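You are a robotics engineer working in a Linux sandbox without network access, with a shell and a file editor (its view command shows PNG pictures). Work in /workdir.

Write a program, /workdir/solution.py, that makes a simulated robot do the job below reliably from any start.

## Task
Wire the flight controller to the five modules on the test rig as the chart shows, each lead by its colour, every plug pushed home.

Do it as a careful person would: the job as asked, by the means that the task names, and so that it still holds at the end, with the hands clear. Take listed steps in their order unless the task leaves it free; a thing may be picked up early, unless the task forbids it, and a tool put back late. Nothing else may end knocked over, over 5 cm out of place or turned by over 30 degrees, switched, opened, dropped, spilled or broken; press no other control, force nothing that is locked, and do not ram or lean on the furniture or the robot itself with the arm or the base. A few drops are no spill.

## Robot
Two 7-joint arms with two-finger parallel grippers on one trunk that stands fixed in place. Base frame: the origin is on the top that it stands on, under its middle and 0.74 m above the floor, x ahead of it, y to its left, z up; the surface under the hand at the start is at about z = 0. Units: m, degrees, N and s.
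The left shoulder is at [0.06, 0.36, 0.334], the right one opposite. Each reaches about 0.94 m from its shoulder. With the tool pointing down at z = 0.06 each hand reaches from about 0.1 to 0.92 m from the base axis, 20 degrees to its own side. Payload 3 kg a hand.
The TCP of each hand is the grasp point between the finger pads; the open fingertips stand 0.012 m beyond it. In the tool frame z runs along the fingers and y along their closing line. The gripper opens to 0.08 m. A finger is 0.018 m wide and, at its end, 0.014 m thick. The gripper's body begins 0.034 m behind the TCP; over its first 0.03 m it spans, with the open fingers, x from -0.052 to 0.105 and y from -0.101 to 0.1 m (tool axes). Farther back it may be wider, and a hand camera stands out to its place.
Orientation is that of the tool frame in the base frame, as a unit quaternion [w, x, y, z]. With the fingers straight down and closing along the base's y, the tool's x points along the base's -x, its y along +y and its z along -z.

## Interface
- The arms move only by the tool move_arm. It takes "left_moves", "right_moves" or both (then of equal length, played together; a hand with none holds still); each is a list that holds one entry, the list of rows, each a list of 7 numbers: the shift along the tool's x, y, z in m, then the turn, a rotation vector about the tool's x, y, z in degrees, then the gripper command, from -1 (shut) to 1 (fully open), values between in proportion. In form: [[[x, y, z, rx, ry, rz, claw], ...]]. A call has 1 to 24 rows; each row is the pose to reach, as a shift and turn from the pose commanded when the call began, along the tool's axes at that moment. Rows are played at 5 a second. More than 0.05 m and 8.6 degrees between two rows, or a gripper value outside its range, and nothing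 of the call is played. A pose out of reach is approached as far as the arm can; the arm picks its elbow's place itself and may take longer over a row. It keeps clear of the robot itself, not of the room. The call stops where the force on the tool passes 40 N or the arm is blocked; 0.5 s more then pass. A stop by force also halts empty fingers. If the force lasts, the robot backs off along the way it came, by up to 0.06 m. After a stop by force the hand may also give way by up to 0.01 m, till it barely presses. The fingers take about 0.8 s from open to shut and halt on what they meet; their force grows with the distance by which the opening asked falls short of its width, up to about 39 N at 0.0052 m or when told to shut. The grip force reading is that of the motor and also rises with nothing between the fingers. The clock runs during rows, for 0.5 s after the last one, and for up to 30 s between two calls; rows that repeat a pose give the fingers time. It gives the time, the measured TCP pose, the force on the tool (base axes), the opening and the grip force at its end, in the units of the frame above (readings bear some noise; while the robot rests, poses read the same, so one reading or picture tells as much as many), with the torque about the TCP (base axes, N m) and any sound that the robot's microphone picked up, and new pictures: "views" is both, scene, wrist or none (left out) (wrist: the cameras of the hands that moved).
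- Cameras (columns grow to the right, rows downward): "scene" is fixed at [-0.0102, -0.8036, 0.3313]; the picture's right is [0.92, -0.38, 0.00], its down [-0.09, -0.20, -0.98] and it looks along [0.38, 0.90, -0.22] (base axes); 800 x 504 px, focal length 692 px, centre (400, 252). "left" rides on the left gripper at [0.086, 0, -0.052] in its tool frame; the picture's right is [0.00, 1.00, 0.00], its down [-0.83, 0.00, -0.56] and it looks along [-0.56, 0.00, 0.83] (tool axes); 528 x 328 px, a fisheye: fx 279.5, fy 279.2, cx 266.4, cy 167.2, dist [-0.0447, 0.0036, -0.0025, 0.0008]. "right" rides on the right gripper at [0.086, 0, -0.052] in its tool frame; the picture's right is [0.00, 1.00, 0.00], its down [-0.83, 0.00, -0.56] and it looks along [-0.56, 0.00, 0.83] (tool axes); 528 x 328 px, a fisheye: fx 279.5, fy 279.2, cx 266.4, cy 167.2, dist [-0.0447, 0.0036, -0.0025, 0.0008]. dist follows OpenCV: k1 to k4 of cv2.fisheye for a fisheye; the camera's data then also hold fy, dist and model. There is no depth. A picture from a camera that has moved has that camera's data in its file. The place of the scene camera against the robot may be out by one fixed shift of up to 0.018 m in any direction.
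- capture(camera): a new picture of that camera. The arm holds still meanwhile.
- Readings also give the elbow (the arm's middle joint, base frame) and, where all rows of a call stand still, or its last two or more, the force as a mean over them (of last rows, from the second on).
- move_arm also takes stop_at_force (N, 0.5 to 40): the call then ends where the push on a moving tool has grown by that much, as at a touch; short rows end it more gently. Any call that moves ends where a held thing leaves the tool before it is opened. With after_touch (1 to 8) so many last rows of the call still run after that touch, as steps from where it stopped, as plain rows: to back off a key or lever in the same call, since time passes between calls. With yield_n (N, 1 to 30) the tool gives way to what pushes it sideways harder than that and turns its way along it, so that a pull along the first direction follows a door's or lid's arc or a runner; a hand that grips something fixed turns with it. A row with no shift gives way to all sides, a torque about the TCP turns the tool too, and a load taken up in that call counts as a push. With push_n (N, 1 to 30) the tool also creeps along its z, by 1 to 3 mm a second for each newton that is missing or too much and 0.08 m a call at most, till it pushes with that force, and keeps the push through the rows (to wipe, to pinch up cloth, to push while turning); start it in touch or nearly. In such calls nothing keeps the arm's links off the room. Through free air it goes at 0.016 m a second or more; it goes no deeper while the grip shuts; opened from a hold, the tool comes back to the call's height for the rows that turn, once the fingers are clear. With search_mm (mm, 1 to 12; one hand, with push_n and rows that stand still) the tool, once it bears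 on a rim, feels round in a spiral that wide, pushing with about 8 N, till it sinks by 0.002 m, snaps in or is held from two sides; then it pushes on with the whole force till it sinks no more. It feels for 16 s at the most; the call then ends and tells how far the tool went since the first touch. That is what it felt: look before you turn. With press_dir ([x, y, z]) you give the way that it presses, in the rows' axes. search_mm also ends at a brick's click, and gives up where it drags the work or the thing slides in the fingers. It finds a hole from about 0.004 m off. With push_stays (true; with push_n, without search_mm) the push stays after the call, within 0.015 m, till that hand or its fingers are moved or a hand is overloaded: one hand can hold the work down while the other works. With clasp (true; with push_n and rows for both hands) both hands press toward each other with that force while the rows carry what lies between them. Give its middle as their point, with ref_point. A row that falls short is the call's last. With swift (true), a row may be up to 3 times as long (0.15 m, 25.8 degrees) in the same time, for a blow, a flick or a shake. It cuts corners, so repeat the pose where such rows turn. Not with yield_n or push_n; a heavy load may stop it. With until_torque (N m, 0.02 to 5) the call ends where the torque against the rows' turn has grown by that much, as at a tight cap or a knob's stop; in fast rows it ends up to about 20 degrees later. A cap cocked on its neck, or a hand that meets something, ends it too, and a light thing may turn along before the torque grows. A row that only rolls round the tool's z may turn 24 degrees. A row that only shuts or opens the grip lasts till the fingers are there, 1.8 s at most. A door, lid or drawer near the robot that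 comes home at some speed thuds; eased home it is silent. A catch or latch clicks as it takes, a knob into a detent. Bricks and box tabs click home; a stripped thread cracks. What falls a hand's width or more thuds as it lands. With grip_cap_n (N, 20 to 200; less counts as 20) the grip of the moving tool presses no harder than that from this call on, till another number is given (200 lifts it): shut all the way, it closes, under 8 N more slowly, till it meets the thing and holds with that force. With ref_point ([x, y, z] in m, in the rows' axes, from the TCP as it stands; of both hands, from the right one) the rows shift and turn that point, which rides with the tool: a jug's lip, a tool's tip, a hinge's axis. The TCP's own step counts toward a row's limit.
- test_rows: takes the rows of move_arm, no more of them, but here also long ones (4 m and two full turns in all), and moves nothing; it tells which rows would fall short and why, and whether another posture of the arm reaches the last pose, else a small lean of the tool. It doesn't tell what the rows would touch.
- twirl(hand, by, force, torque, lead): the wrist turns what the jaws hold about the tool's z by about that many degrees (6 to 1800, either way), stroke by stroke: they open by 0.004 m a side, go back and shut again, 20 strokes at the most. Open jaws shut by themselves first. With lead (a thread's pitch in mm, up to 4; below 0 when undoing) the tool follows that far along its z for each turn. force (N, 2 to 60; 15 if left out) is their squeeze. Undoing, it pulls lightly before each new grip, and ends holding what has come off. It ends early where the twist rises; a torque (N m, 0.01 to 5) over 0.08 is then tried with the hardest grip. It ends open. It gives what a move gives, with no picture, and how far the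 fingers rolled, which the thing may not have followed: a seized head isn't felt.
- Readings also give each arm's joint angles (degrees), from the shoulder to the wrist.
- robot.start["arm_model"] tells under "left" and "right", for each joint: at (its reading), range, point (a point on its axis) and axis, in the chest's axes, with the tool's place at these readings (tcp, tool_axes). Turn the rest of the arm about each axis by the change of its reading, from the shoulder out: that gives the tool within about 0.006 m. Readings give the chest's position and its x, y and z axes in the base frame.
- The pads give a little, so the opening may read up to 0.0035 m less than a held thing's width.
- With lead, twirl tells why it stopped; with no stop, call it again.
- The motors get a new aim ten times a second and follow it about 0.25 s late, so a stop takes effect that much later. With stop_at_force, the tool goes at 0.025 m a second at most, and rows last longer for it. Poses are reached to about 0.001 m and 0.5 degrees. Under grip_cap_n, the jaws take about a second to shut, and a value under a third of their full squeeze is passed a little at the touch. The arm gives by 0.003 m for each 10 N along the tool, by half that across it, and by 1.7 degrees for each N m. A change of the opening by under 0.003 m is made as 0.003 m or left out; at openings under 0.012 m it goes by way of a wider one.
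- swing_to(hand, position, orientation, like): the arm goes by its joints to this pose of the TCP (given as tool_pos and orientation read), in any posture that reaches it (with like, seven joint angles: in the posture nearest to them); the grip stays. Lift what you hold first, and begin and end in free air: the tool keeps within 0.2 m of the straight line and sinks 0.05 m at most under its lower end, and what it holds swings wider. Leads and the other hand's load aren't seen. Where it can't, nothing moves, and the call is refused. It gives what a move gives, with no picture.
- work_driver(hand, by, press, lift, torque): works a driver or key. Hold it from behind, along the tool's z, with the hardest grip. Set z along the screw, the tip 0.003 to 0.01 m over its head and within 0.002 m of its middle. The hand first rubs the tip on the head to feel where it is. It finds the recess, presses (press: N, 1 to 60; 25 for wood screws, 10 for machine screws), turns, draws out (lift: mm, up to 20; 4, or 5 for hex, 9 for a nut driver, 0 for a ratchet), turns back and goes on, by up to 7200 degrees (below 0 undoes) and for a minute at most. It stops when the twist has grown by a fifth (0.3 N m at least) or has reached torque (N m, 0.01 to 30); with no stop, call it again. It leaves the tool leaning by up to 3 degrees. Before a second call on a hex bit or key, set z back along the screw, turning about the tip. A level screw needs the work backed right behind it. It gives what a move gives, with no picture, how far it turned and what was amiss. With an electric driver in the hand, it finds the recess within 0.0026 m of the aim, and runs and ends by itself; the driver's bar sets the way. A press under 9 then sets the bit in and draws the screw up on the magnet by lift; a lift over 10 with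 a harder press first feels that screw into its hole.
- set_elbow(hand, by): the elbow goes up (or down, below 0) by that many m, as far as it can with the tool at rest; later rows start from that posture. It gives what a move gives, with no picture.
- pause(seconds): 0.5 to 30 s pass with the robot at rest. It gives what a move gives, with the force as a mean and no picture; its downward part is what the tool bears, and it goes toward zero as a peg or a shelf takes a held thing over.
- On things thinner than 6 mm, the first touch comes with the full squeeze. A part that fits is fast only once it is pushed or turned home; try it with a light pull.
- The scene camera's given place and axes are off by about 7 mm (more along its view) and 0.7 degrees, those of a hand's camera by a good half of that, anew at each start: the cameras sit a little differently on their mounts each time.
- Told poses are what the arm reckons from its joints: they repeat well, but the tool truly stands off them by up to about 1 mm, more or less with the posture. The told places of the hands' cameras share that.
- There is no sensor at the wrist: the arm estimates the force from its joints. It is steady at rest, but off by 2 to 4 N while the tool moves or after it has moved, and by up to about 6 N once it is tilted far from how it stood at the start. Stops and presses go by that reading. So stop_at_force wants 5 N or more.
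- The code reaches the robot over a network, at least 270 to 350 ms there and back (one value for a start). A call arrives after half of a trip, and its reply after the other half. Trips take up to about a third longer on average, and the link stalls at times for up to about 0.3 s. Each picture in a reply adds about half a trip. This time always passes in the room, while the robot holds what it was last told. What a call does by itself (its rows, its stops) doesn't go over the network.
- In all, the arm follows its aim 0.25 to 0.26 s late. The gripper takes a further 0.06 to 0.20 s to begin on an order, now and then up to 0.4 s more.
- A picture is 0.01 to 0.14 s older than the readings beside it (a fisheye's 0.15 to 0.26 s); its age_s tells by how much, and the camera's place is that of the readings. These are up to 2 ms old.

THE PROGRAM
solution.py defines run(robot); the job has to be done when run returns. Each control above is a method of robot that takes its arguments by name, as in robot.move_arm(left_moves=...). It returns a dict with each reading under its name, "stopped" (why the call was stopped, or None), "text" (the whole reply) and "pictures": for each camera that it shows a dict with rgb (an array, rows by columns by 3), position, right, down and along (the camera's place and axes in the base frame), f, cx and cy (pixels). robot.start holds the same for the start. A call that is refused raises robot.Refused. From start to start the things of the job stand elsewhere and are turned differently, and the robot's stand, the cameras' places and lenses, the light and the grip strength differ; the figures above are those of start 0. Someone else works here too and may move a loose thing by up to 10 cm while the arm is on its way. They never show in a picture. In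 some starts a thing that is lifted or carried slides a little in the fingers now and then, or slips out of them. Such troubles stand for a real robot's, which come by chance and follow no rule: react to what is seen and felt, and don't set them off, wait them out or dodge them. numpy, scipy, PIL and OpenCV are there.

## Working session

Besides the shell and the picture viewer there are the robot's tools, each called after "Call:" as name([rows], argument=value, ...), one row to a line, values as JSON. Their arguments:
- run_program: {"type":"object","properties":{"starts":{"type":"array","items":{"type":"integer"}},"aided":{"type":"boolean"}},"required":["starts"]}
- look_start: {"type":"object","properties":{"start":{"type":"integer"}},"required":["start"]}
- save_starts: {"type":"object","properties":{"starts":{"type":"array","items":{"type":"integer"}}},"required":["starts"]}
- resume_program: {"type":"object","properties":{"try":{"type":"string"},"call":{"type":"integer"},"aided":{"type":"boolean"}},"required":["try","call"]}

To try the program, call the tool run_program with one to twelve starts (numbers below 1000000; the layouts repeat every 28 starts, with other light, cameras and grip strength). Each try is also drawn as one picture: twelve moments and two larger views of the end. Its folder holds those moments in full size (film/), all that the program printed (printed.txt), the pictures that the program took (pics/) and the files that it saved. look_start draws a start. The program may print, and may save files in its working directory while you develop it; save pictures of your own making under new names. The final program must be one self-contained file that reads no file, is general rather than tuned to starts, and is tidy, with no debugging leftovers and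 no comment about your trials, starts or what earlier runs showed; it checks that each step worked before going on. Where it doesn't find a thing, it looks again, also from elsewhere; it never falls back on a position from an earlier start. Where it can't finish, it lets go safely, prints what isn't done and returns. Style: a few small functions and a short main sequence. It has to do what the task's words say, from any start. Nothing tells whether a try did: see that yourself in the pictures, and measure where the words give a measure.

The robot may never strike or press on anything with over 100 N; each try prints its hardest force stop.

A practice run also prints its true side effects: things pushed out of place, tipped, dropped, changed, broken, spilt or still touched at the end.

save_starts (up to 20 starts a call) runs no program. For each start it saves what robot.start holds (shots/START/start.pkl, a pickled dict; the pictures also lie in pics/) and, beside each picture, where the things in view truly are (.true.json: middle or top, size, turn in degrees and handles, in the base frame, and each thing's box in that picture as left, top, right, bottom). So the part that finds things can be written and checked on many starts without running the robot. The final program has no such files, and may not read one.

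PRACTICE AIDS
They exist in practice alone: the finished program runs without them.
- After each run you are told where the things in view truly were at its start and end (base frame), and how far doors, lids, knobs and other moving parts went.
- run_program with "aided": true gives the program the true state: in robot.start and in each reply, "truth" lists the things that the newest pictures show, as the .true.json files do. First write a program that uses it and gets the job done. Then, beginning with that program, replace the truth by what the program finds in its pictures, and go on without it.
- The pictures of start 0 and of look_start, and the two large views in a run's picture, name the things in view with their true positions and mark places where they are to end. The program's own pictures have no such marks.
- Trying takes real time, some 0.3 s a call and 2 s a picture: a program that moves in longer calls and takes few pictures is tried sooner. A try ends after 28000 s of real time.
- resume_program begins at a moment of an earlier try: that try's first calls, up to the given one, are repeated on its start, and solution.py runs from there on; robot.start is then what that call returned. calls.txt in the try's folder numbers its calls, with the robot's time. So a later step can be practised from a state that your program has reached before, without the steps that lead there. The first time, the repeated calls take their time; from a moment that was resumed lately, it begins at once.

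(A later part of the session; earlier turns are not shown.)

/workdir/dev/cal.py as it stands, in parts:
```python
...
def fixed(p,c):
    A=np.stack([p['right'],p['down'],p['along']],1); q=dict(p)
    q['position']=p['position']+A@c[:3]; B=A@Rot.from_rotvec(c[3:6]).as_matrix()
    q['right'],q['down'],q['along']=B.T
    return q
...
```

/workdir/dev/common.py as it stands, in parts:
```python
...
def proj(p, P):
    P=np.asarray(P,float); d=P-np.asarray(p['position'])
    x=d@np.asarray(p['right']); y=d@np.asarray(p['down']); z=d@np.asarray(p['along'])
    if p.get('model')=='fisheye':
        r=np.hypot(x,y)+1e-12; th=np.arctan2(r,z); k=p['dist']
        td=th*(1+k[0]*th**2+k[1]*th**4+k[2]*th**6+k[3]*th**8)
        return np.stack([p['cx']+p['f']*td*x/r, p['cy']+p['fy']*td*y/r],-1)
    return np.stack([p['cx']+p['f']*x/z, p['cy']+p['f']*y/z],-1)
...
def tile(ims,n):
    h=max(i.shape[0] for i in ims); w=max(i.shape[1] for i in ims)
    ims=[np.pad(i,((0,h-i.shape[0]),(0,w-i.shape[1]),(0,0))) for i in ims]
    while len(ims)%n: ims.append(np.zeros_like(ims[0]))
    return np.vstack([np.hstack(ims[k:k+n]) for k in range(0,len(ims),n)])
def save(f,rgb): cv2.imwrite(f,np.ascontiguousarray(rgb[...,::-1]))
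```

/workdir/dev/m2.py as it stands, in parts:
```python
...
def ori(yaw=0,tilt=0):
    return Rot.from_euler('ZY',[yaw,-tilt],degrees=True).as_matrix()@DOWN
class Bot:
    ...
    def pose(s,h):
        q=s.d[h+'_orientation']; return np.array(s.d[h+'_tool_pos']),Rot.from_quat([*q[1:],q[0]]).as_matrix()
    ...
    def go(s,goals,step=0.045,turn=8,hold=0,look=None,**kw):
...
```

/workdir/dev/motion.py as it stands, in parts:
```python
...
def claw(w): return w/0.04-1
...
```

```bash
cd /workdir; cat > dev/t.py <<'E'
import sys; sys.path.insert(0,'dev')
from cal import *
np.set_printoptions(suppress=True,linewidth=200)
for s in (0,3,16):
  L=pickle.load(open(f'runs/007_start{s}/log.pkl','rb'))
  for h in ('left','right'):
    a=[]
    for l in L:
        if l['hand']==h:
            p=l['pic']; A=np.stack([p['right'],p['down'],p['along']],1)
            a.append(np.r_[1000*l['tool'][1].T@(p['position']-l['tool'][0]),Rot.from_matrix(l['tool'][1].T@A).as_rotvec(degrees=True)])
    a=np.array(a); print(s,h,a.mean(0).round(2),a.std(0).round(2))
  if s==0: print(a[:10].round(2))
E
python3 dev/t.py
```

```text
0 left [ 85.39   0.36 -51.66 -26.77 -26.78  87.21] [0.27 0.24 0.39 0.05 0.07 0.05]
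0 right [ 86.86   0.44 -52.5  -26.78 -26.77  87.2 ] [0.24 0.17 0.26 0.06 0.06 0.05]
[[ 87.21   0.21 -52.06 -26.83 -26.58  87.28]
 [ 87.35   0.3  -52.44 -26.91 -26.73  87.19]
 [ 87.25   0.4  -52.26 -26.86 -26.77  87.14]
 [ 87.18   0.54 -52.1  -26.8  -26.76  87.14]
 [ 86.67   0.51 -52.31 -26.85 -26.84  87.15]
 [ 86.44   0.44 -52.81 -26.7  -26.75  87.26]
 [ 86.79   0.51 -52.84 -26.74 -26.78  87.14]
 [ 86.66   0.21 -52.9  -26.74 -26.77  87.14]
 [ 86.87   0.05 -52.49 -26.68 -26.8   87.11]
 [ 86.6    0.39 -52.72 -26.79 -26.73  87.24]]
3 left [ 86.39  -0.99 -51.66 -26.75 -26.84  87.04] [0.37 0.16 0.21 0.05 0.05 0.04]
3 right [ 86.11   0.45 -52.47 -26.76 -26.84  87.03] [0.35 0.24 0.21 0.05 0.07 0.05]
16 left [ 85.09   0.7  -51.39 -26.87 -26.79  87.04] [0.33 0.33 0.38 0.04 0.05 0.04]
16 right [ 87.26   0.28 -52.7  -26.86 -26.79  87.05] [0.35 0.3  0.39 0.05 0.05 0.05]
```

```bash
cd /workdir; cat > dev/det.py <<'E'
import sys; sys.path.insert(0,'dev')
from cal import *
from scipy import ndimage as ndi
np.set_printoptions(suppress=True,linewidth=200)
CAL={0:([415,0.3],[1.6,3.4,-6,-1.9,1.5,-9],[-4.5,-2.7,-1.8,.6,-8.9,-5.8]),3:([415.2,-51.3],[-2.2,-2.3,13.7,-2.4,-5,4.6],[-4.3,1.8,4.1,-5.3,13.3,2.1]),
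16:([465.2,-149.3],[-2.3,1.9,-5.9,3,5.9,4.2],[2.6,2.8,-8,-6.9,1.9,-10.8]),26:([464.6,-52.2],[1.9,-4.5,-.8,-5.2,1.2,5.3],[-5.3,2.7,-4.2,1.4,7.8,3.1])}
for s in CAL:
    L=pickle.load(open(f'runs/007_start{s}/log.pkl','rb'))
    out={}
    for l in L:
        if l['tag'] not in('top','survey'): continue
        p=fixed(l['pic'],np.array(CAL[s][1 if l['hand']=='left' else 2])/1000)
        g=np.median(p['rgb'][20:200,60:470].reshape(-1,3),0)
        for t in l['truth']:
            if 'plug' not in t['name']: continue
            c=np.array([*t['centre'][:2],0.014])
            if np.hypot(*(c-p['position'])[:2])>0.12: continue
            u,v=proj(p,c).round().astype(int)
            if not(5<v<222): continue
            col=p['rgb'][v-2:v+3,u-2:u+3].reshape(-1,3).mean(0)
            ring=proj(p,c+0.03*np.stack([np.cos(np.arange(20)*.314),np.sin(np.arange(20)*.314),np.zeros(20)-.4],1)).round().astype(int).clip(0,[527,327])
            bg=np.median(p['rgb'][ring[:,1],ring[:,0]],0)
            hsv=cv2.cvtColor((col/g).astype(np.float32)[None,None],cv2.COLOR_RGB2HSV)[0,0]
            out.setdefault((t['name'][:3],l['hand'][0]),[]).append([*hsv,col.mean()/bg.mean(),g.mean()])
    print(s,' | '.join('%s%s h%d-%d s%.2f-%.2f'%(*k,*[f(np.array(v)[:,0]) for f in(min,max)],*[f(np.array(v)[:,1]) for f in(min,max)])+(' r%.2f-%.2f g%d'%(min(np.array(v)[:,3]),max(np.array(v)[:,3]),v[0][4]) if k[0]=='whi' else '') for k,v in sorted(out.items())))
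E
python3 dev/det.py
```

```text
0 blul h224-224 s0.49-0.58 | blur h222-224 s0.50-0.71 | grel h129-135 s0.48-0.64 | grer h128-128 s0.49-0.51 | redl h2-3 s0.64-0.70 | redr h2-2 s0.71-0.73 | whil h2-257 s0.01-0.03 r1.51-1.63 g161 | whir h143-187 s0.01-0.03 r1.48-1.68 g125 | yell h47-50 s0.43-0.86 | yelr h48-50 s0.57-0.84
3 blur h222-223 s0.68-0.73 | grel h131-132 s0.56-0.60 | grer h129-129 s0.46-0.46 | redl h1-2 s0.54-0.79 | redr h1-2 s0.54-0.74 | whil h27-27 s0.04-0.06 r1.61-1.72 g118 | whir h34-37 s0.05-0.08 r1.57-1.68 g106 | yell h47-48 s0.62-0.85 | yelr h47-47 s0.68-0.72
16 blul h223-224 s0.63-0.64 | blur h221-223 s0.66-0.73 | grel h132-133 s0.55-0.59 | grer h127-130 s0.44-0.52 | redl h2-3 s0.62-0.74 | redr h3-3 s0.71-0.75 | whil h22-84 s0.00-0.04 r1.51-1.77 g153 | whir h32-35 s0.03-0.05 r1.53-1.65 g144 | yell h47-54 s0.69-0.79 | yelr h46-46 s0.69-0.71
26 blul h222-224 s0.49-0.67 | blur h221-223 s0.51-0.72 | grel h130-134 s0.51-0.62 | grer h129-130 s0.43-0.46 | redl h2-2 s0.64-0.68 | redr h2-3 s0.68-0.77 | whil h34-42 s0.06-0.06 r1.55-1.68 g143 | whir h37-152 s0.02-0.11 r1.51-1.76 g117 | yell h47-49 s0.60-0.86 | yelr h45-48 s0.64-0.74
```

```bash
cd /workdir; cat dev/m2.py > solution.py; cat >> solution.py <<'E'
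def run(robot):
    import builtins,io,contextlib
    b=Bot(robot); h='right'
    b.go({'left':([0.22,0.70,0.33],ori()),'right':([0.36,0,0.3],ori())}); b.claw[h]=-0.55
    out=[]
    with contextlib.redirect_stdout(io.StringIO()):
      for y,ts in ((0.2705,(22,26,29,32)),(0.185,(0,8)),(0.105,(0,)),(-0.055,(0,)),(-0.135,(0,6,12)),(-0.21,(10,15,20))):
        for t in ts:
            b.go({h:([0.36,y,0.08],ori(0,t))}); b.go({h:([0.372,y,0.045],ori(0,t))})
            b.go({h:([0.412,y,0.045],ori(0,t))},step=0.002,stop_at_force=5)
            out.append('y %.3f tilt %d: %.1f (fingers %.1f)'%(y,t,(b.pose(h)[0][0]-0.4142)*1000,-12*np.sin(np.radians(t))-9*np.cos(np.radians(t))))
            b.go({h:([0.365,y,0.045],ori(0,t))})
      b.go({h:([0.37,-0.21,0.12],ori(0,0))}); b.go({h:([0.5,-0.48,0.12],ori(0,0))})
      for t in (30,33,36):
        b.go({h:([0.54,-0.5,0.04],ori(0,t))})
        b.go({h:([0.54,-0.5,0.005],ori(0,t))},stop_at_force=5,step=0.002)
        out.append('table tilt %d: %.1f'%(t,b.pose(h)[0][2]*1000))
        b.go({h:([0.54,-0.5,0.04],ori(0,t))})
    print('\n'.join(out))
E
```

```text
(no output)
```

Call:
run_program(starts=[0], aided=true)

```text
start 0: the program ran to its end; ended at 137 s after 68 calls; force stops 0; side effects: none; picture: runs/008_start0/film.png
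truly, at the start (base frame, m): yellow lead middle [0.162, -0.032, 0.003]; yellow plug middle [0.277, 0.013, 0.007], turned -94.0 degrees; yellow plug middle [0.27, -0.091, 0.007], turned -94.0 degrees; blue plug middle [0.259, 0.156, 0.007], turned -68.0 degrees; red lead middle [0.237, 0.146, 0.003]; red plug middle [0.346, 0.205, 0.007], turned -87.0 degrees; red plug middle [0.352, 0.101, 0.007], turned -86.0 degrees; green lead middle [0.236, -0.216, 0.003]; green plug middle [0.359, -0.2, 0.007], turned -107.0 degrees; green plug middle [0.328, -0.299, 0.007], turned -107.0 degrees; white lead middle [0.254, -0.047, 0.009]; white plug middle [0.348, 0.028, 0.007], turned -76.0 degrees; white plug middle [0.372, -0.073, 0.007], turned -76.0 degrees; wiring chart middle [0.619, 0.0, 0.133], turned -90.0 degrees
truly, at the end (base frame, m): yellow lead middle [0.162, -0.032, 0.003]; yellow plug middle [0.277, 0.013, 0.007], turned -94.0 degrees; yellow plug middle [0.27, -0.091, 0.007], turned -94.0 degrees; blue plug middle [0.259, 0.156, 0.007], turned -68.0 degrees; red lead middle [0.237, 0.146, 0.003]; red plug middle [0.346, 0.205, 0.007], turned -87.0 degrees; red plug middle [0.352, 0.101, 0.007], turned -86.0 degrees; green lead middle [0.236, -0.216, 0.003]; green plug middle [0.359, -0.2, 0.007], turned -107.0 degrees; green plug middle [0.328, -0.299, 0.007], turned -107.0 degrees; white lead middle [0.254, -0.047, 0.009]; white plug middle [0.348, 0.028, 0.007], turned -76.0 degrees; white plug middle [0.372, -0.073, 0.007], turned -76.0 degrees
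y 0.271 tilt 22: -12.1 (fingers -12.8)
y 0.271 tilt 26: -12.6 (fingers -13.3)
y 0.271 tilt 29: -13.0 (fingers -13.7)
y 0.271 tilt 32: -13.3 (fingers -14.0)
y 0.185 tilt 0: -18.1 (fingers -9.0)
y 0.185 tilt 8: -13.3 (fingers -10.6)
y 0.105 tilt 0: -9.0 (fingers -9.0)
y -0.055 tilt 0: -9.1 (fingers -9.0)
y -0.135 tilt 0: -9.2 (fingers -9.0)
y -0.135 tilt 6: -9.4 (fingers -10.2)
y -0.135 tilt 12: -10.7 (fingers -11.3)
y -0.210 tilt 10: -20.5 (fingers -10.9)
y -0.210 tilt 15: -15.7 (fingers -11.8)
y -0.210 tilt 20: -12.0 (fingers -12.6)
table tilt 30: 15.1
table tilt 33: 15.0
table tilt 36: 15.1
```

```bash
cd /workdir; ls; ls dev runs; cat dev/common.py; cat dev/m2.py
```

```text
dev
pics
runs
shots
solution.py
start0
dev:
cal.py
cal2.py
common.py
det.py
m2.py
motion.py
show.py
sweep.py
sweep2.py
t.py

runs:
003_start0
004_start0
005_start0
006_start0
007_start0
007_start16
007_start26
007_start3
008_start0
import pickle, numpy as np, cv2, json, glob
def proj(p, P):
    P=np.asarray(P,float); d=P-np.asarray(p['position'])
    x=d@np.asarray(p['right']); y=d@np.asarray(p['down']); z=d@np.asarray(p['along'])
    if p.get('model')=='fisheye':
        r=np.hypot(x,y)+1e-12; th=np.arctan2(r,z); k=p['dist']
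        td=th*(1+k[0]*th**2+k[1]*th**4+k[2]*th**6+k[3]*th**8)
        return np.stack([p['cx']+p['f']*td*x/r, p['cy']+p['fy']*td*y/r],-1)
    return np.stack([p['cx']+p['f']*x/z, p['cy']+p['f']*y/z],-1)
def plane(p,o,u,v,w,h,res):
    a,b=np.meshgrid(np.arange(int(w/res))*res,np.arange(int(h/res))*res)
    P=np.asarray(o)+a[...,None]*np.asarray(u)+b[...,None]*np.asarray(v)
    uv=proj(p,P).astype(np.float32)
    return cv2.remap(p['rgb'],uv[...,0],uv[...,1],cv2.INTER_CUBIC)
def truth(s):
    T={}
    for f in glob.glob(f'/workdir/shots/{s}/pics/*.true.json'):
        for t in json.load(open(f))['things']:
            T[(t['name'],tuple(t['centre']))]=t
    return list(T.values())
def loadpic(f):
    p=json.load(open(f.replace('.png','.json')))
    for k in ('position','right','down','along','dist'):
        if k in p: p[k]=np.array(p[k])
    p['rgb']=cv2.imread(f)[...,::-1].copy()
    return p
def tile(ims,n):
    h=max(i.shape[0] for i in ims); w=max(i.shape[1] for i in ims)
    ims=[np.pad(i,((0,h-i.shape[0]),(0,w-i.shape[1]),(0,0))) for i in ims]
    while len(ims)%n: ims.append(np.zeros_like(ims[0]))
    return np.vstack([np.hstack(ims[k:k+n]) for k in range(0,len(ims),n)])
def save(f,rgb): cv2.imwrite(f,np.ascontiguousarray(rgb[...,::-1]))
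import numpy as np, cv2, time, pickle
from scipy.spatial.transform import Rotation as Rot
DOWN=np.diag([-1.,1,-1])
def ori(yaw=0,tilt=0):
    return Rot.from_euler('ZY',[yaw,-tilt],degrees=True).as_matrix()@DOWN
class Bot:
    def __init__(s,robot):
        s.r=robot; s.d=robot.start; s.aim={h:s.pose(h) for h in ('left','right')}; s.claw={'left':1.0,'right':1.0}; s.log=[]
    def pose(s,h):
        q=s.d[h+'_orientation']; return np.array(s.d[h+'_tool_pos']),Rot.from_quat([*q[1:],q[0]]).as_matrix()
    def row(s,h,p,R):
        cp,cR=s.aim[h]; return np.r_[cR.T@(np.asarray(p)-cp),Rot.from_matrix(cR.T@R).as_rotvec(degrees=True)]
    def go(s,goals,step=0.045,turn=8,hold=0,look=None,**kw):
        while True:
            D={h:s.row(h,*g) for h,g in goals.items()}
            n=max(1,int(np.ceil(max(max(np.linalg.norm(d[:3])/step,np.linalg.norm(d[3:])/turn) for d in D.values()))))
            m=min(n,24-hold)
            rows={h+'_moves':[[[*map(float,d*min(k,m)/n),float(s.claw[h])] for k in range(1,m+1+(hold if m==n else 0))]] for h,d in D.items()}
            s.d=s.r.move_arm(**rows,views='wrist' if look and m==n else 'none',**kw)
            bad=False
            for h,d in D.items():
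                cp,cR=s.aim[h]; s.aim[h]=(cp+cR@d[:3]*m/n,cR@Rot.from_rotvec(d[3:]*m/n,degrees=True).as_matrix())
                e=s.row(h,*s.pose(h))
                if s.d['stopped'] or np.linalg.norm(e[:3])>0.005 or np.linalg.norm(e[3:])>3:
                    print('SHORT',h,goals[h][0],np.round(e,3),s.d[h+'_joint angles'],[l[:200] for l in s.d['text'].split('\n') if 'reach' in l or 'stop' in l]); s.aim[h]=s.pose(h); bad=True
            if look and m==n:
                for h in goals: s.log.append(dict(tag=look,hand=h,pic=s.d['pictures'][h],tool=s.pose(h),truth=s.d.get('truth'),joints=s.d[h+'_joint angles'],w=s.d[h+'_grip_width']))
            if m==n or bad: return not bad
```

```bash
cd /workdir; cat dev/cal.py; cat dev/det.py; cat dev/show.py
```

```text
import sys; sys.path.insert(0,'dev')
from common import *
from scipy.spatial.transform import Rotation as Rot
from scipy.optimize import least_squares
SY=np.array([.2705,.185,.105,.065,.025,-.015,-.055,-.135,-.21,-.285])
def fixed(p,c):
    A=np.stack([p['right'],p['down'],p['along']],1); q=dict(p)
    q['position']=p['position']+A@c[:3]; B=A@Rot.from_rotvec(c[3:6]).as_matrix()
    q['right'],q['down'],q['along']=B.T
    return q
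def frame(r): 
    return np.array([r[0],r[1],0]),Rot.from_euler('z',r[2]).as_matrix()
RES=0.00025
def template(out,blur,w=0.0128,h=0.0053,rim=0.0009):
    u,v=np.meshgrid(np.arange(-44,45)*RES,np.arange(-28,29)*RES)
    d=np.maximum(abs(u)-w/2,abs(v)-h/2)
    t=np.clip(d/RES+.5,0,1)+(out-1)*np.clip((d-rim)/RES+.5,0,1)
    return cv2.GaussianBlur(t.astype(np.float32),(0,0),blur[0],sigmaY=blur[1])
def find(p,c,A,reach):
    n=int(reach/RES); u,v=np.meshgrid(np.arange(-44-n,45+n)*RES,np.arange(-28-n,29+n)*RES)
    P=c-u[...,None]*A[:,1]-v[...,None]*A[:,2]
    uv=proj(p,P).astype(np.float32)
    c0=proj(p,c)
    if not(15<c0[0]<513 and 8<c0[1]<318): return None
    g=cv2.remap(p['rgb'].mean(2).astype(np.float32),uv[...,0],uv[...,1],cv2.INTER_CUBIC,borderMode=cv2.BORDER_REPLICATE)
    s=[np.linalg.norm(proj(p,c+RES*A[:,k])-c0) for k in (1,2)]
    if min(s)<0.17: return None
    S=np.max([cv2.matchTemplate(g,template(o,0.75/np.array(s)),cv2.TM_CCOEFF_NORMED) for o in (0,0.25,0.5,1)],0)
    j,i=np.unravel_index(S.argmax(),S.shape)
    if min(i,j)==0 or max(i,j)==2*n: return None
    sub=lambda a,b,c:(a-c)/(2*(a-2*b+c))
    di=sub(*S[j,i-1:i+2]); dj=sub(*S[j-1:j+2,i])
    return proj(p,c-(i+di-n)*RES*A[:,1]-(j+dj-n)*RES*A[:,2]),S[j,i],g
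if __name__=='__main__':
  for s in (0,3,16,26):
    L=pickle.load(open(f'runs/007_start{s}/log.pkl','rb'))
    c=[t for t in truth(s) if 'chart' in t['name']][0]['centre']
    V=[l for l in L if l['tag']=='calib']
    x=np.r_[c[0]-0.205,c[1],0,np.zeros(12)]
    def sock(x,k,dy=0,dz=0): o,A=frame(x); return o+A@[0,SY[k]+dy,0.036+dz]
    def cam(x,l): return fixed(l['pic'],x[3:9] if l['hand']=='left' else x[9:15])
    for reach in (0.015,0.006,0.003):
        obs=[]
        for l in V:
            for k in range(10):
                r=find(cam(x,l),sock(x,k),frame(x)[1],reach)
                if r and r[1]>0.7: obs.append((l,k,r[0],r[1]))
        def res(x): return np.r_[np.concatenate([proj(cam(x,l),sock(x,k))-uv for l,k,uv,_ in obs]),x[3:15]/np.tile([.004]*3+[.007]*3,2)*0.3]
        x=least_squares(res,x,loss='soft_l1',f_scale=0.5,x_scale=0.001).x
    e=res(x)[:-12].reshape(-1,2)
    print(s,len(obs),'rig',x[:3].round(4),'L',(x[3:9]*1000).round(1),'R',(x[9:15]*1000).round(1),'rms',e.std(0).round(2),'minscore %.2f med %.2f'%(min(o[3] for o in obs),np.median([o[3] for o in obs])))
    def res2(y): return np.r_[np.concatenate([proj(cam(y,l),sock(y,k,y[15+k],y[25+k])+[y[35+k],0,0])-uv for l,k,uv,_ in obs]),y[3:15]/np.tile([.004]*3+[.007]*3,2)*0.3,y[15:]*30,y[17:22].mean()*1e4,y[37:42].mean()*1e4]
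    y=least_squares(res2,np.r_[x,np.zeros(30)],loss='soft_l1',f_scale=0.5,x_scale=0.001).x
    print('   dy',(y[15:25]*1000).round(1),'dz',(y[25:35]*1000).round(1),'dx',(y[35:]*1000).round(1),res2(y)[:2*len(obs)].std().round(2))
import sys; sys.path.insert(0,'dev')
from cal import *
from scipy import ndimage as ndi
np.set_printoptions(suppress=True,linewidth=200)
CAL={0:([415,0.3],[1.6,3.4,-6,-1.9,1.5,-9],[-4.5,-2.7,-1.8,.6,-8.9,-5.8]),3:([415.2,-51.3],[-2.2,-2.3,13.7,-2.4,-5,4.6],[-4.3,1.8,4.1,-5.3,13.3,2.1]),
16:([465.2,-149.3],[-2.3,1.9,-5.9,3,5.9,4.2],[2.6,2.8,-8,-6.9,1.9,-10.8]),26:([464.6,-52.2],[1.9,-4.5,-.8,-5.2,1.2,5.3],[-5.3,2.7,-4.2,1.4,7.8,3.1])}
for s in CAL:
    L=pickle.load(open(f'runs/007_start{s}/log.pkl','rb'))
    out={}
    for l in L:
        if l['tag'] not in('top','survey'): continue
        p=fixed(l['pic'],np.array(CAL[s][1 if l['hand']=='left' else 2])/1000)
        g=np.median(p['rgb'][20:200,60:470].reshape(-1,3),0)
        for t in l['truth']:
            if 'plug' not in t['name']: continue
            c=np.array([*t['centre'][:2],0.014])
            if np.hypot(*(c-p['position'])[:2])>0.12: continue
            u,v=proj(p,c).round().astype(int)
            if not(5<v<222): continue
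            col=p['rgb'][v-2:v+3,u-2:u+3].reshape(-1,3).mean(0)
            ring=proj(p,c+0.03*np.stack([np.cos(np.arange(20)*.314),np.sin(np.arange(20)*.314),np.zeros(20)-.4],1)).round().astype(int).clip(0,[527,327])
            bg=np.median(p['rgb'][ring[:,1],ring[:,0]],0)
            hsv=cv2.cvtColor((col/g).astype(np.float32)[None,None],cv2.COLOR_RGB2HSV)[0,0]
            out.setdefault((t['name'][:3],l['hand'][0]),[]).append([*hsv,col.mean()/bg.mean(),g.mean()])
    print(s,' | '.join('%s%s h%d-%d s%.2f-%.2f'%(*k,*[f(np.array(v)[:,0]) for f in(min,max)],*[f(np.array(v)[:,1]) for f in(min,max)])+(' r%.2f-%.2f g%d'%(min(np.array(v)[:,3]),max(np.array(v)[:,3]),v[0][4]) if k[0]=='whi' else '') for k,v in sorted(out.items())))
import sys; sys.path.insert(0,'/workdir/dev')
from common import *
run=glob.glob(f'/workdir/runs/{sys.argv[1]}*')[0]
fs=[f for f in sorted(glob.glob(run+'/pics/*.png')) if 'scene' not in f and '/000_' not in f]
if len(sys.argv)>3: fs=[f for f in fs if int(sys.argv[2])<=int(f.split('/')[-1].split('_')[0])<=int(sys.argv[3])]
ims=[cv2.putText(loadpic(f)['rgb'][::-1,::-1].copy(),f.split('/')[-1][:-4],(5,320),0,0.6,(255,0,255),2) for f in fs]
save('/workdir/pics/a.png',tile(ims[:20],3 if len(ims)<=12 else 4))
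```

```bash
cd /workdir; cat solution.py; ls shots/0 shots/0/pics; cat shots/0/pics/*left*.true.json | head -60
```

```text
import numpy as np, cv2, time, pickle
from scipy.spatial.transform import Rotation as Rot
DOWN=np.diag([-1.,1,-1])
def ori(yaw=0,tilt=0):
    return Rot.from_euler('ZY',[yaw,-tilt],degrees=True).as_matrix()@DOWN
class Bot:
    def __init__(s,robot):
        s.r=robot; s.d=robot.start; s.aim={h:s.pose(h) for h in ('left','right')}; s.claw={'left':1.0,'right':1.0}; s.log=[]
    def pose(s,h):
        q=s.d[h+'_orientation']; return np.array(s.d[h+'_tool_pos']),Rot.from_quat([*q[1:],q[0]]).as_matrix()
    def row(s,h,p,R):
        cp,cR=s.aim[h]; return np.r_[cR.T@(np.asarray(p)-cp),Rot.from_matrix(cR.T@R).as_rotvec(degrees=True)]
    def go(s,goals,step=0.045,turn=8,hold=0,look=None,**kw):
        while True:
            D={h:s.row(h,*g) for h,g in goals.items()}
            n=max(1,int(np.ceil(max(max(np.linalg.norm(d[:3])/step,np.linalg.norm(d[3:])/turn) for d in D.values()))))
            m=min(n,24-hold)
            rows={h+'_moves':[[[*map(float,d*min(k,m)/n),float(s.claw[h])] for k in range(1,m+1+(hold if m==n else 0))]] for h,d in D.items()}
            s.d=s.r.move_arm(**rows,views='wrist' if look and m==n else 'none',**kw)
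            bad=False
            for h,d in D.items():
                cp,cR=s.aim[h]; s.aim[h]=(cp+cR@d[:3]*m/n,cR@Rot.from_rotvec(d[3:]*m/n,degrees=True).as_matrix())
                e=s.row(h,*s.pose(h))
                if s.d['stopped'] or np.linalg.norm(e[:3])>0.005 or np.linalg.norm(e[3:])>3:
                    print('SHORT',h,goals[h][0],np.round(e,3),s.d[h+'_joint angles'],[l[:200] for l in s.d['text'].split('\n') if 'reach' in l or 'stop' in l]); s.aim[h]=s.pose(h); bad=True
            if look and m==n:
                for h in goals: s.log.append(dict(tag=look,hand=h,pic=s.d['pictures'][h],tool=s.pose(h),truth=s.d.get('truth'),joints=s.d[h+'_joint angles'],w=s.d[h+'_grip_width']))
            if m==n or bad: return not bad
def run(robot):
    import builtins,io,contextlib
    b=Bot(robot); h='right'
    b.go({'left':([0.22,0.70,0.33],ori()),'right':([0.36,0,0.3],ori())}); b.claw[h]=-0.55
    out=[]
    with contextlib.redirect_stdout(io.StringIO()):
      for y,ts in ((0.2705,(22,26,29,32)),(0.185,(0,8)),(0.105,(0,)),(-0.055,(0,)),(-0.135,(0,6,12)),(-0.21,(10,15,20))):
        for t in ts:
            b.go({h:([0.36,y,0.08],ori(0,t))}); b.go({h:([0.372,y,0.045],ori(0,t))})
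            b.go({h:([0.412,y,0.045],ori(0,t))},step=0.002,stop_at_force=5)
            out.append('y %.3f tilt %d: %.1f (fingers %.1f)'%(y,t,(b.pose(h)[0][0]-0.4142)*1000,-12*np.sin(np.radians(t))-9*np.cos(np.radians(t))))
            b.go({h:([0.365,y,0.045],ori(0,t))})
      b.go({h:([0.37,-0.21,0.12],ori(0,0))}); b.go({h:([0.5,-0.48,0.12],ori(0,0))})
      for t in (30,33,36):
        b.go({h:([0.54,-0.5,0.04],ori(0,t))})
        b.go({h:([0.54,-0.5,0.005],ori(0,t))},stop_at_force=5,step=0.002)
        out.append('table tilt %d: %.1f'%(t,b.pose(h)[0][2]*1000))
        b.go({h:([0.54,-0.5,0.04],ori(0,t))})
    print('\n'.join(out))
shots/0:
pics
start.pkl

shots/0/pics:
000_left.json
000_left.png
000_left.true.json
000_right.json
000_right.png
000_right.true.json
000_scene.json
000_scene.png
000_scene.true.json
{"time_s": 0.0, "things": [{"name": "yellow lead", "centre": [0.162, -0.032, 0.003], "corners": [[0.116, 0.013, 0.002], [0.101, -0.066, 0.002], [0.25, -0.09, 0.007], [0.257, 0.014, 0.007]], "top_z": 0.007}, {"name": "yellow plug", "centre": [0.277, 0.013, 0.007], "size": [0.018, 0.014, 0.044], "yaw": -94.0, "tilt": 90, "foot_top_z": [0.0, 0.014], "box": [65, -91, 84, -76]}, {"name": "yellow plug", "centre": [0.27, -0.091, 0.007], "size": [0.018, 0.014, 0.044], "yaw": -94.0, "tilt": 90, "foot_top_z": [0.0, 0.014], "box": [33, -64, 37, -60]}, {"name": "blue plug", "centre": [0.259, 0.156, 0.007], "size": [0.018, 0.014, 0.044], "yaw": -68.0, "tilt": 90, "foot_top_z": [0.0, 0.014]}, {"name": "red lead", "centre": [0.237, 0.146, 0.003], "corners": [[0.326, 0.204, 0.007], [0.182, 0.182, 0.002], [0.178, 0.108, 0.002], [0.332, 0.1, 0.007]], "top_z": 0.007, "box": [102, -127, 200, -79]}, {"name": "red plug", "centre": [0.346, 0.205, 0.007], "size": [0.018, 0.014, 0.044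], "yaw": -87.0, "tilt": 90, "foot_top_z": [0.0, 0.014], "box": [173, -110, 205, -79]}, {"name": "red plug", "centre": [0.352, 0.101, 0.007], "size": [0.018, 0.014, 0.044], "yaw": -86.0, "tilt": 90, "foot_top_z": [0.0, 0.014], "box": [99, -93, 139, -54]}, {"name": "green lead", "centre": [0.236, -0.216, 0.003], "corners": [[0.193, -0.165, 0.002], [0.175, -0.238, 0.002], [0.309, -0.293, 0.007], [0.34, -0.194, 0.007]], "top_z": 0.007}, {"name": "green plug", "centre": [0.359, -0.2, 0.007], "size": [0.018, 0.014, 0.044], "yaw": -107.0, "tilt": 90, "foot_top_z": [0.0, 0.014]}, {"name": "green plug", "centre": [0.328, -0.299, 0.007], "size": [0.018, 0.014, 0.044], "yaw": -107.0, "tilt": 90, "foot_top_z": [0.0, 0.014]}, {"name": "white lead", "centre": [0.254, -0.047, 0.009], "corners": [[0.328, 0.023, 0.007], [0.196, -0.017, 0.011], [0.221, -0.103, 0.005], [0.353, -0.078, 0.007]], "top_z": 0.021, "box": [10, -97, 96, -19]}, {"name": "white plug", "centre": [0.348, 0.028, 0.007], "size": [0.018, 0.014, 0.044], "yaw": -76.0, "tilt": 90, "foot_top_z": [0.0, 0.014], "box": [59, -81, 101, -39]}, {"name": "white plug", "centre": [0.372, -0.073, 0.007], "size": [0.018, 0.014, 0.044], "yaw": -76.0, "tilt": 90, "foot_top_z": [0.0, 0.014], "box": [19, -48, 56, -4]}, {"name": "wiring chart", "centre": [0.619, 0.0, 0.133], "size": [0.42, 0.193, 0.265], "yaw": -90.0, "tilt": 0, "foot_top_z": [0.0, 0.265], "box": [-29, 17, 212, 280]}]}
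```

View /workdir/start0/pics/000_scene.png

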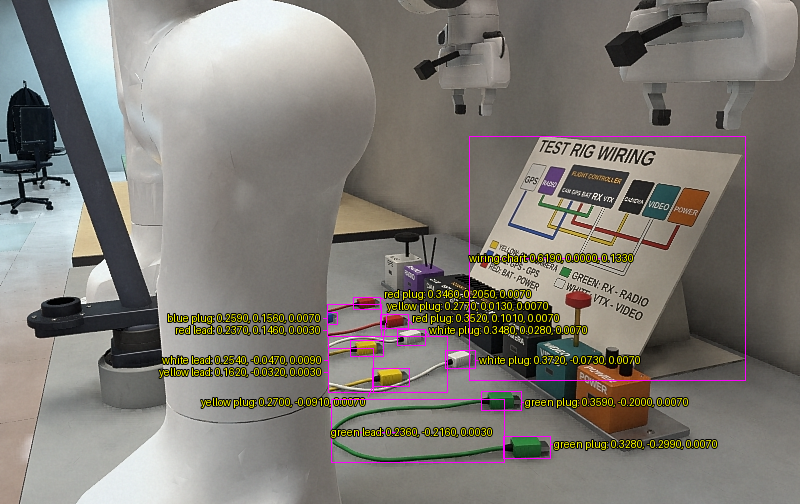

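```bash
cd /workdir; cat > dev/v1.py <<'E'
import sys; sys.path.insert(0,'dev')
from common import *
L=pickle.load(open('runs/007_start0/log.pkl','rb'))
print([(l['tag'],l['hand'][0],l['tool'][0].round(2).tolist()) for l in L])
ims=[l['pic']['rgb'][::-1,::-1] for l in L if l['tag'] in('survey','calib')]
save('pics/a.png',tile(ims[:12],3))
print(L[0]['pic'].keys())
E
python3 dev/v1.py
```

```text
[('survey', 'l', [0.33, 0.08, 0.19]), ('survey', 'r', [0.33, -0.4, 0.19]), ('survey', 'l', [0.33, 0.24, 0.19]), ('survey', 'r', [0.33, -0.24, 0.19]), ('survey', 'l', [0.33, 0.4, 0.19]), ('survey', 'r', [0.33, -0.08, 0.19]), ('calib', 'r', [0.34, 0.03, 0.15]), ('calib', 'r', [0.29, -0.0, 0.1]), ('calib', 'r', [0.35, 0.02, 0.09]), ('calib', 'r', [0.35, 0.16, 0.09]), ('calib', 'r', [0.35, 0.26, 0.09]), ('calib', 'r', [0.29, 0.2, 0.1]), ('top', 'r', [0.24, 0.26, 0.12]), ('hover', 'r', [0.22, 0.25, 0.09]), ('top', 'r', [0.37, 0.21, 0.12]), ('hover', 'r', [0.33, 0.2, 0.07]), ('top', 'r', [0.28, 0.16, 0.12]), ('hover', 'r', [0.24, 0.15, 0.07]), ('top', 'r', [0.37, 0.1, 0.12]), ('hover', 'r', [0.33, 0.1, 0.07]), ('top', 'r', [0.37, 0.03, 0.12]), ('hover', 'r', [0.33, 0.02, 0.07]), ('top', 'r', [0.3, 0.01, 0.12]), ('hover', 'r', [0.26, 0.02, 0.07]), ('calib', 'l', [0.34, -0.03, 0.15]), ('calib', 'l', [0.29, 0.0, 0.1]), ('calib', 'l', [0.35, -0.02, 0.09]), ('calib', 'l', [0.35, -0.16, 0.09]), ('calib', 'l', [0.35, -0.26, 0.09]), ('calib', 'l', [0.29, -0.2, 0.1]), ('top', 'l', [0.35, -0.3, 0.12]), ('hover', 'l', [0.31, -0.29, 0.08]), ('top', 'l', [0.38, -0.21, 0.12]), ('hover', 'l', [0.34, -0.19, 0.07]), ('top', 'l', [0.29, -0.09, 0.12]), ('hover', 'l', [0.25, -0.09, 0.08]), ('top', 'l', [0.39, -0.07, 0.12]), ('hover', 'l', [0.35, -0.08, 0.08])]
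dict_keys(['position', 'right', 'down', 'along', 'f', 'cx', 'cy', 'fy', 'dist', 'model', 'age_s', 'rgb'])
```

View /workdir/pics/a.png

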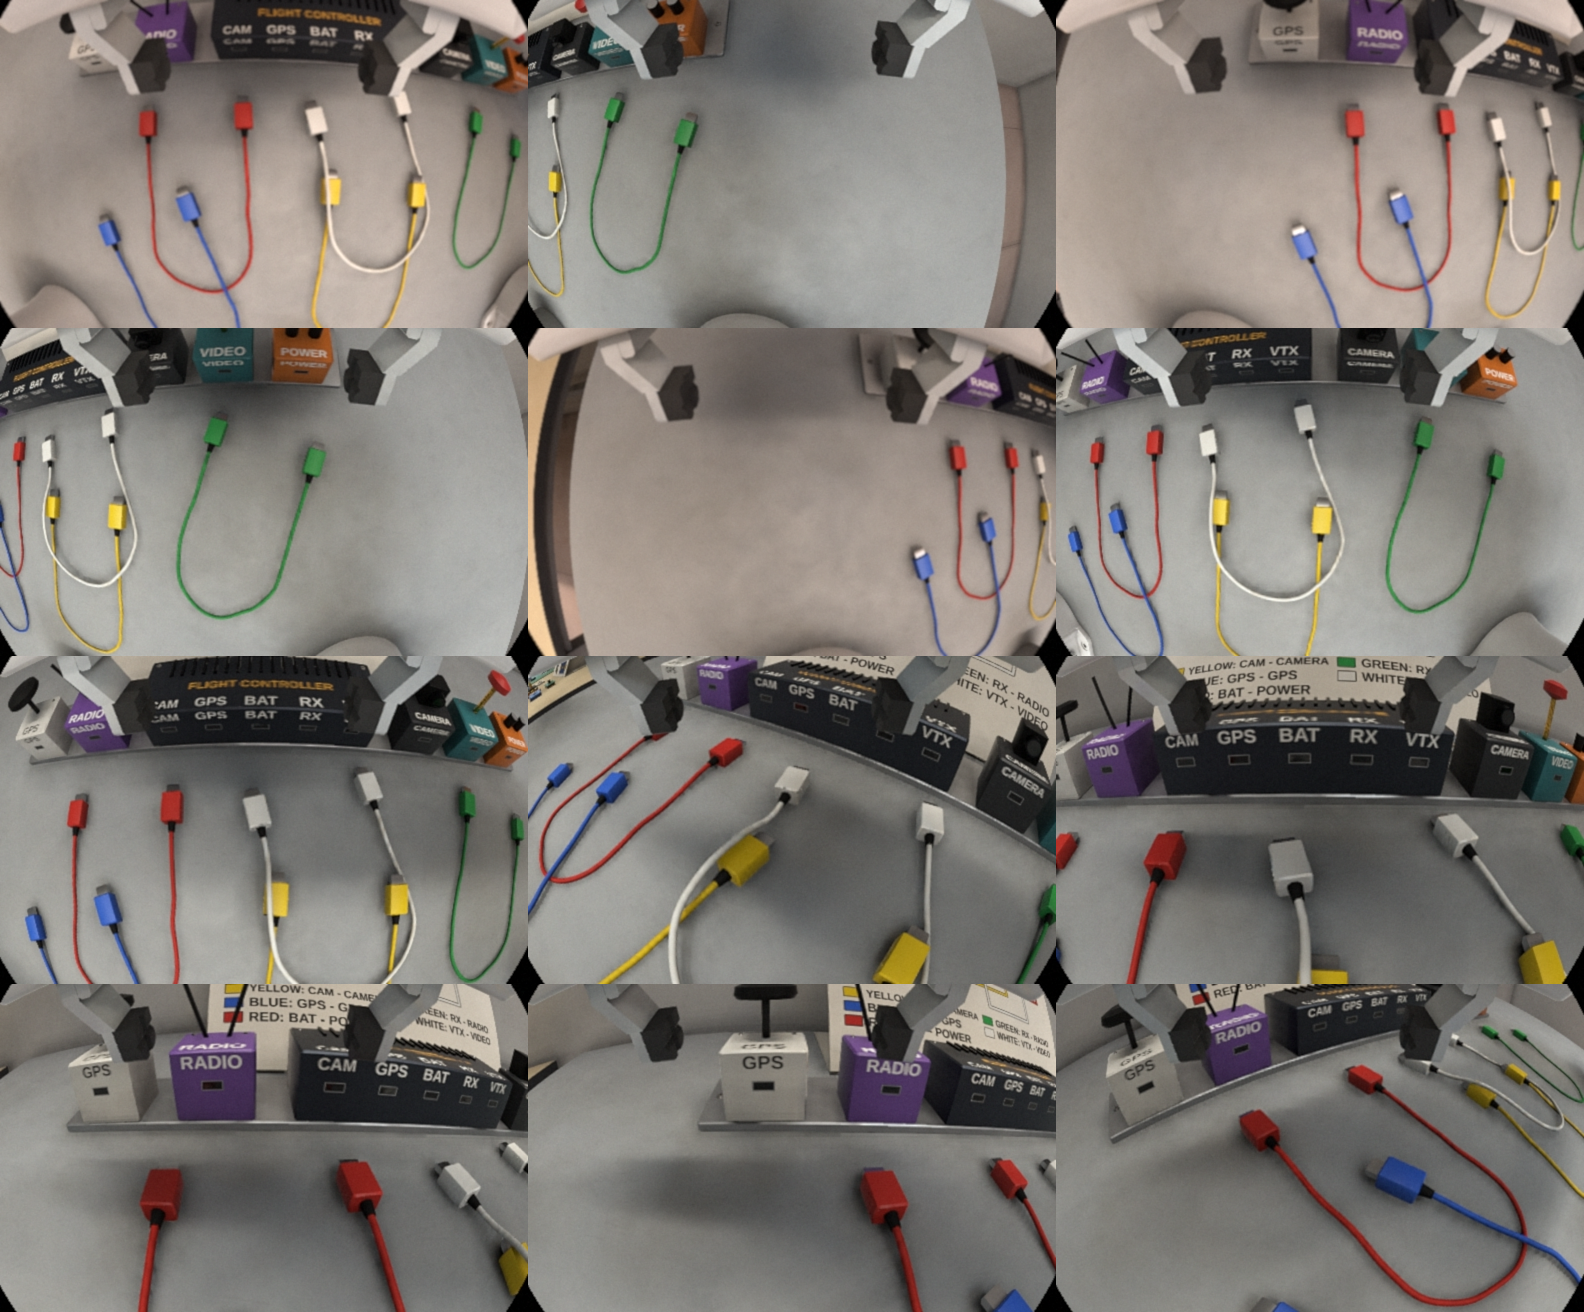

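```bash
cd /workdir; cat runs/005_start0/calls.txt | cut -c1-150 | head -30; ls runs/005_start0/pics runs/006_start0/pics | head -80; python3 dev/show.py 005
```

```text
1 2.9 s move_arm
2 5.1 s move_arm
3 8.5 s move_arm
4 10.7 s move_arm
5 13.1 s move_arm
6 14.8 s move_arm
7 17.4 s move_arm
8 20.1 s move_arm
9 21.6 s move_arm
10 23.0 s move_arm
11 24.6 s move_arm
12 26.0 s move_arm
13 27.4 s move_arm
14 28.8 s move_arm
15 30.2 s move_arm
16 31.7 s move_arm
17 33.1 s move_arm
18 34.5 s move_arm
19 35.9 s move_arm
20 37.3 s move_arm
21 38.7 s move_arm
22 39.9 s move_arm
runs/005_start0/pics:
000_left.json
000_left.png
000_right.json
000_right.png
000_scene.json
000_scene.png
004_left.json
004_left.png
005_left.json
005_left.png
007_left.json
007_left.png
008_left.json
008_left.png
008_scene.json
008_scene.png
009_left.json
009_left.png
009_scene.json
009_scene.png
010_left.json
010_left.png
010_scene.json
010_scene.png
011_left.json
011_left.png
012_left.json
012_left.png
027_left.json
027_left.png
027_scene.json
027_scene.png

runs/006_start0/pics:
014_left.json
014_left.png
069_left.json
069_left.png
071_left.json
071_left.png
080_left.json
080_left.png
082_left.json
082_left.png
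091_left.json
091_left.png
```

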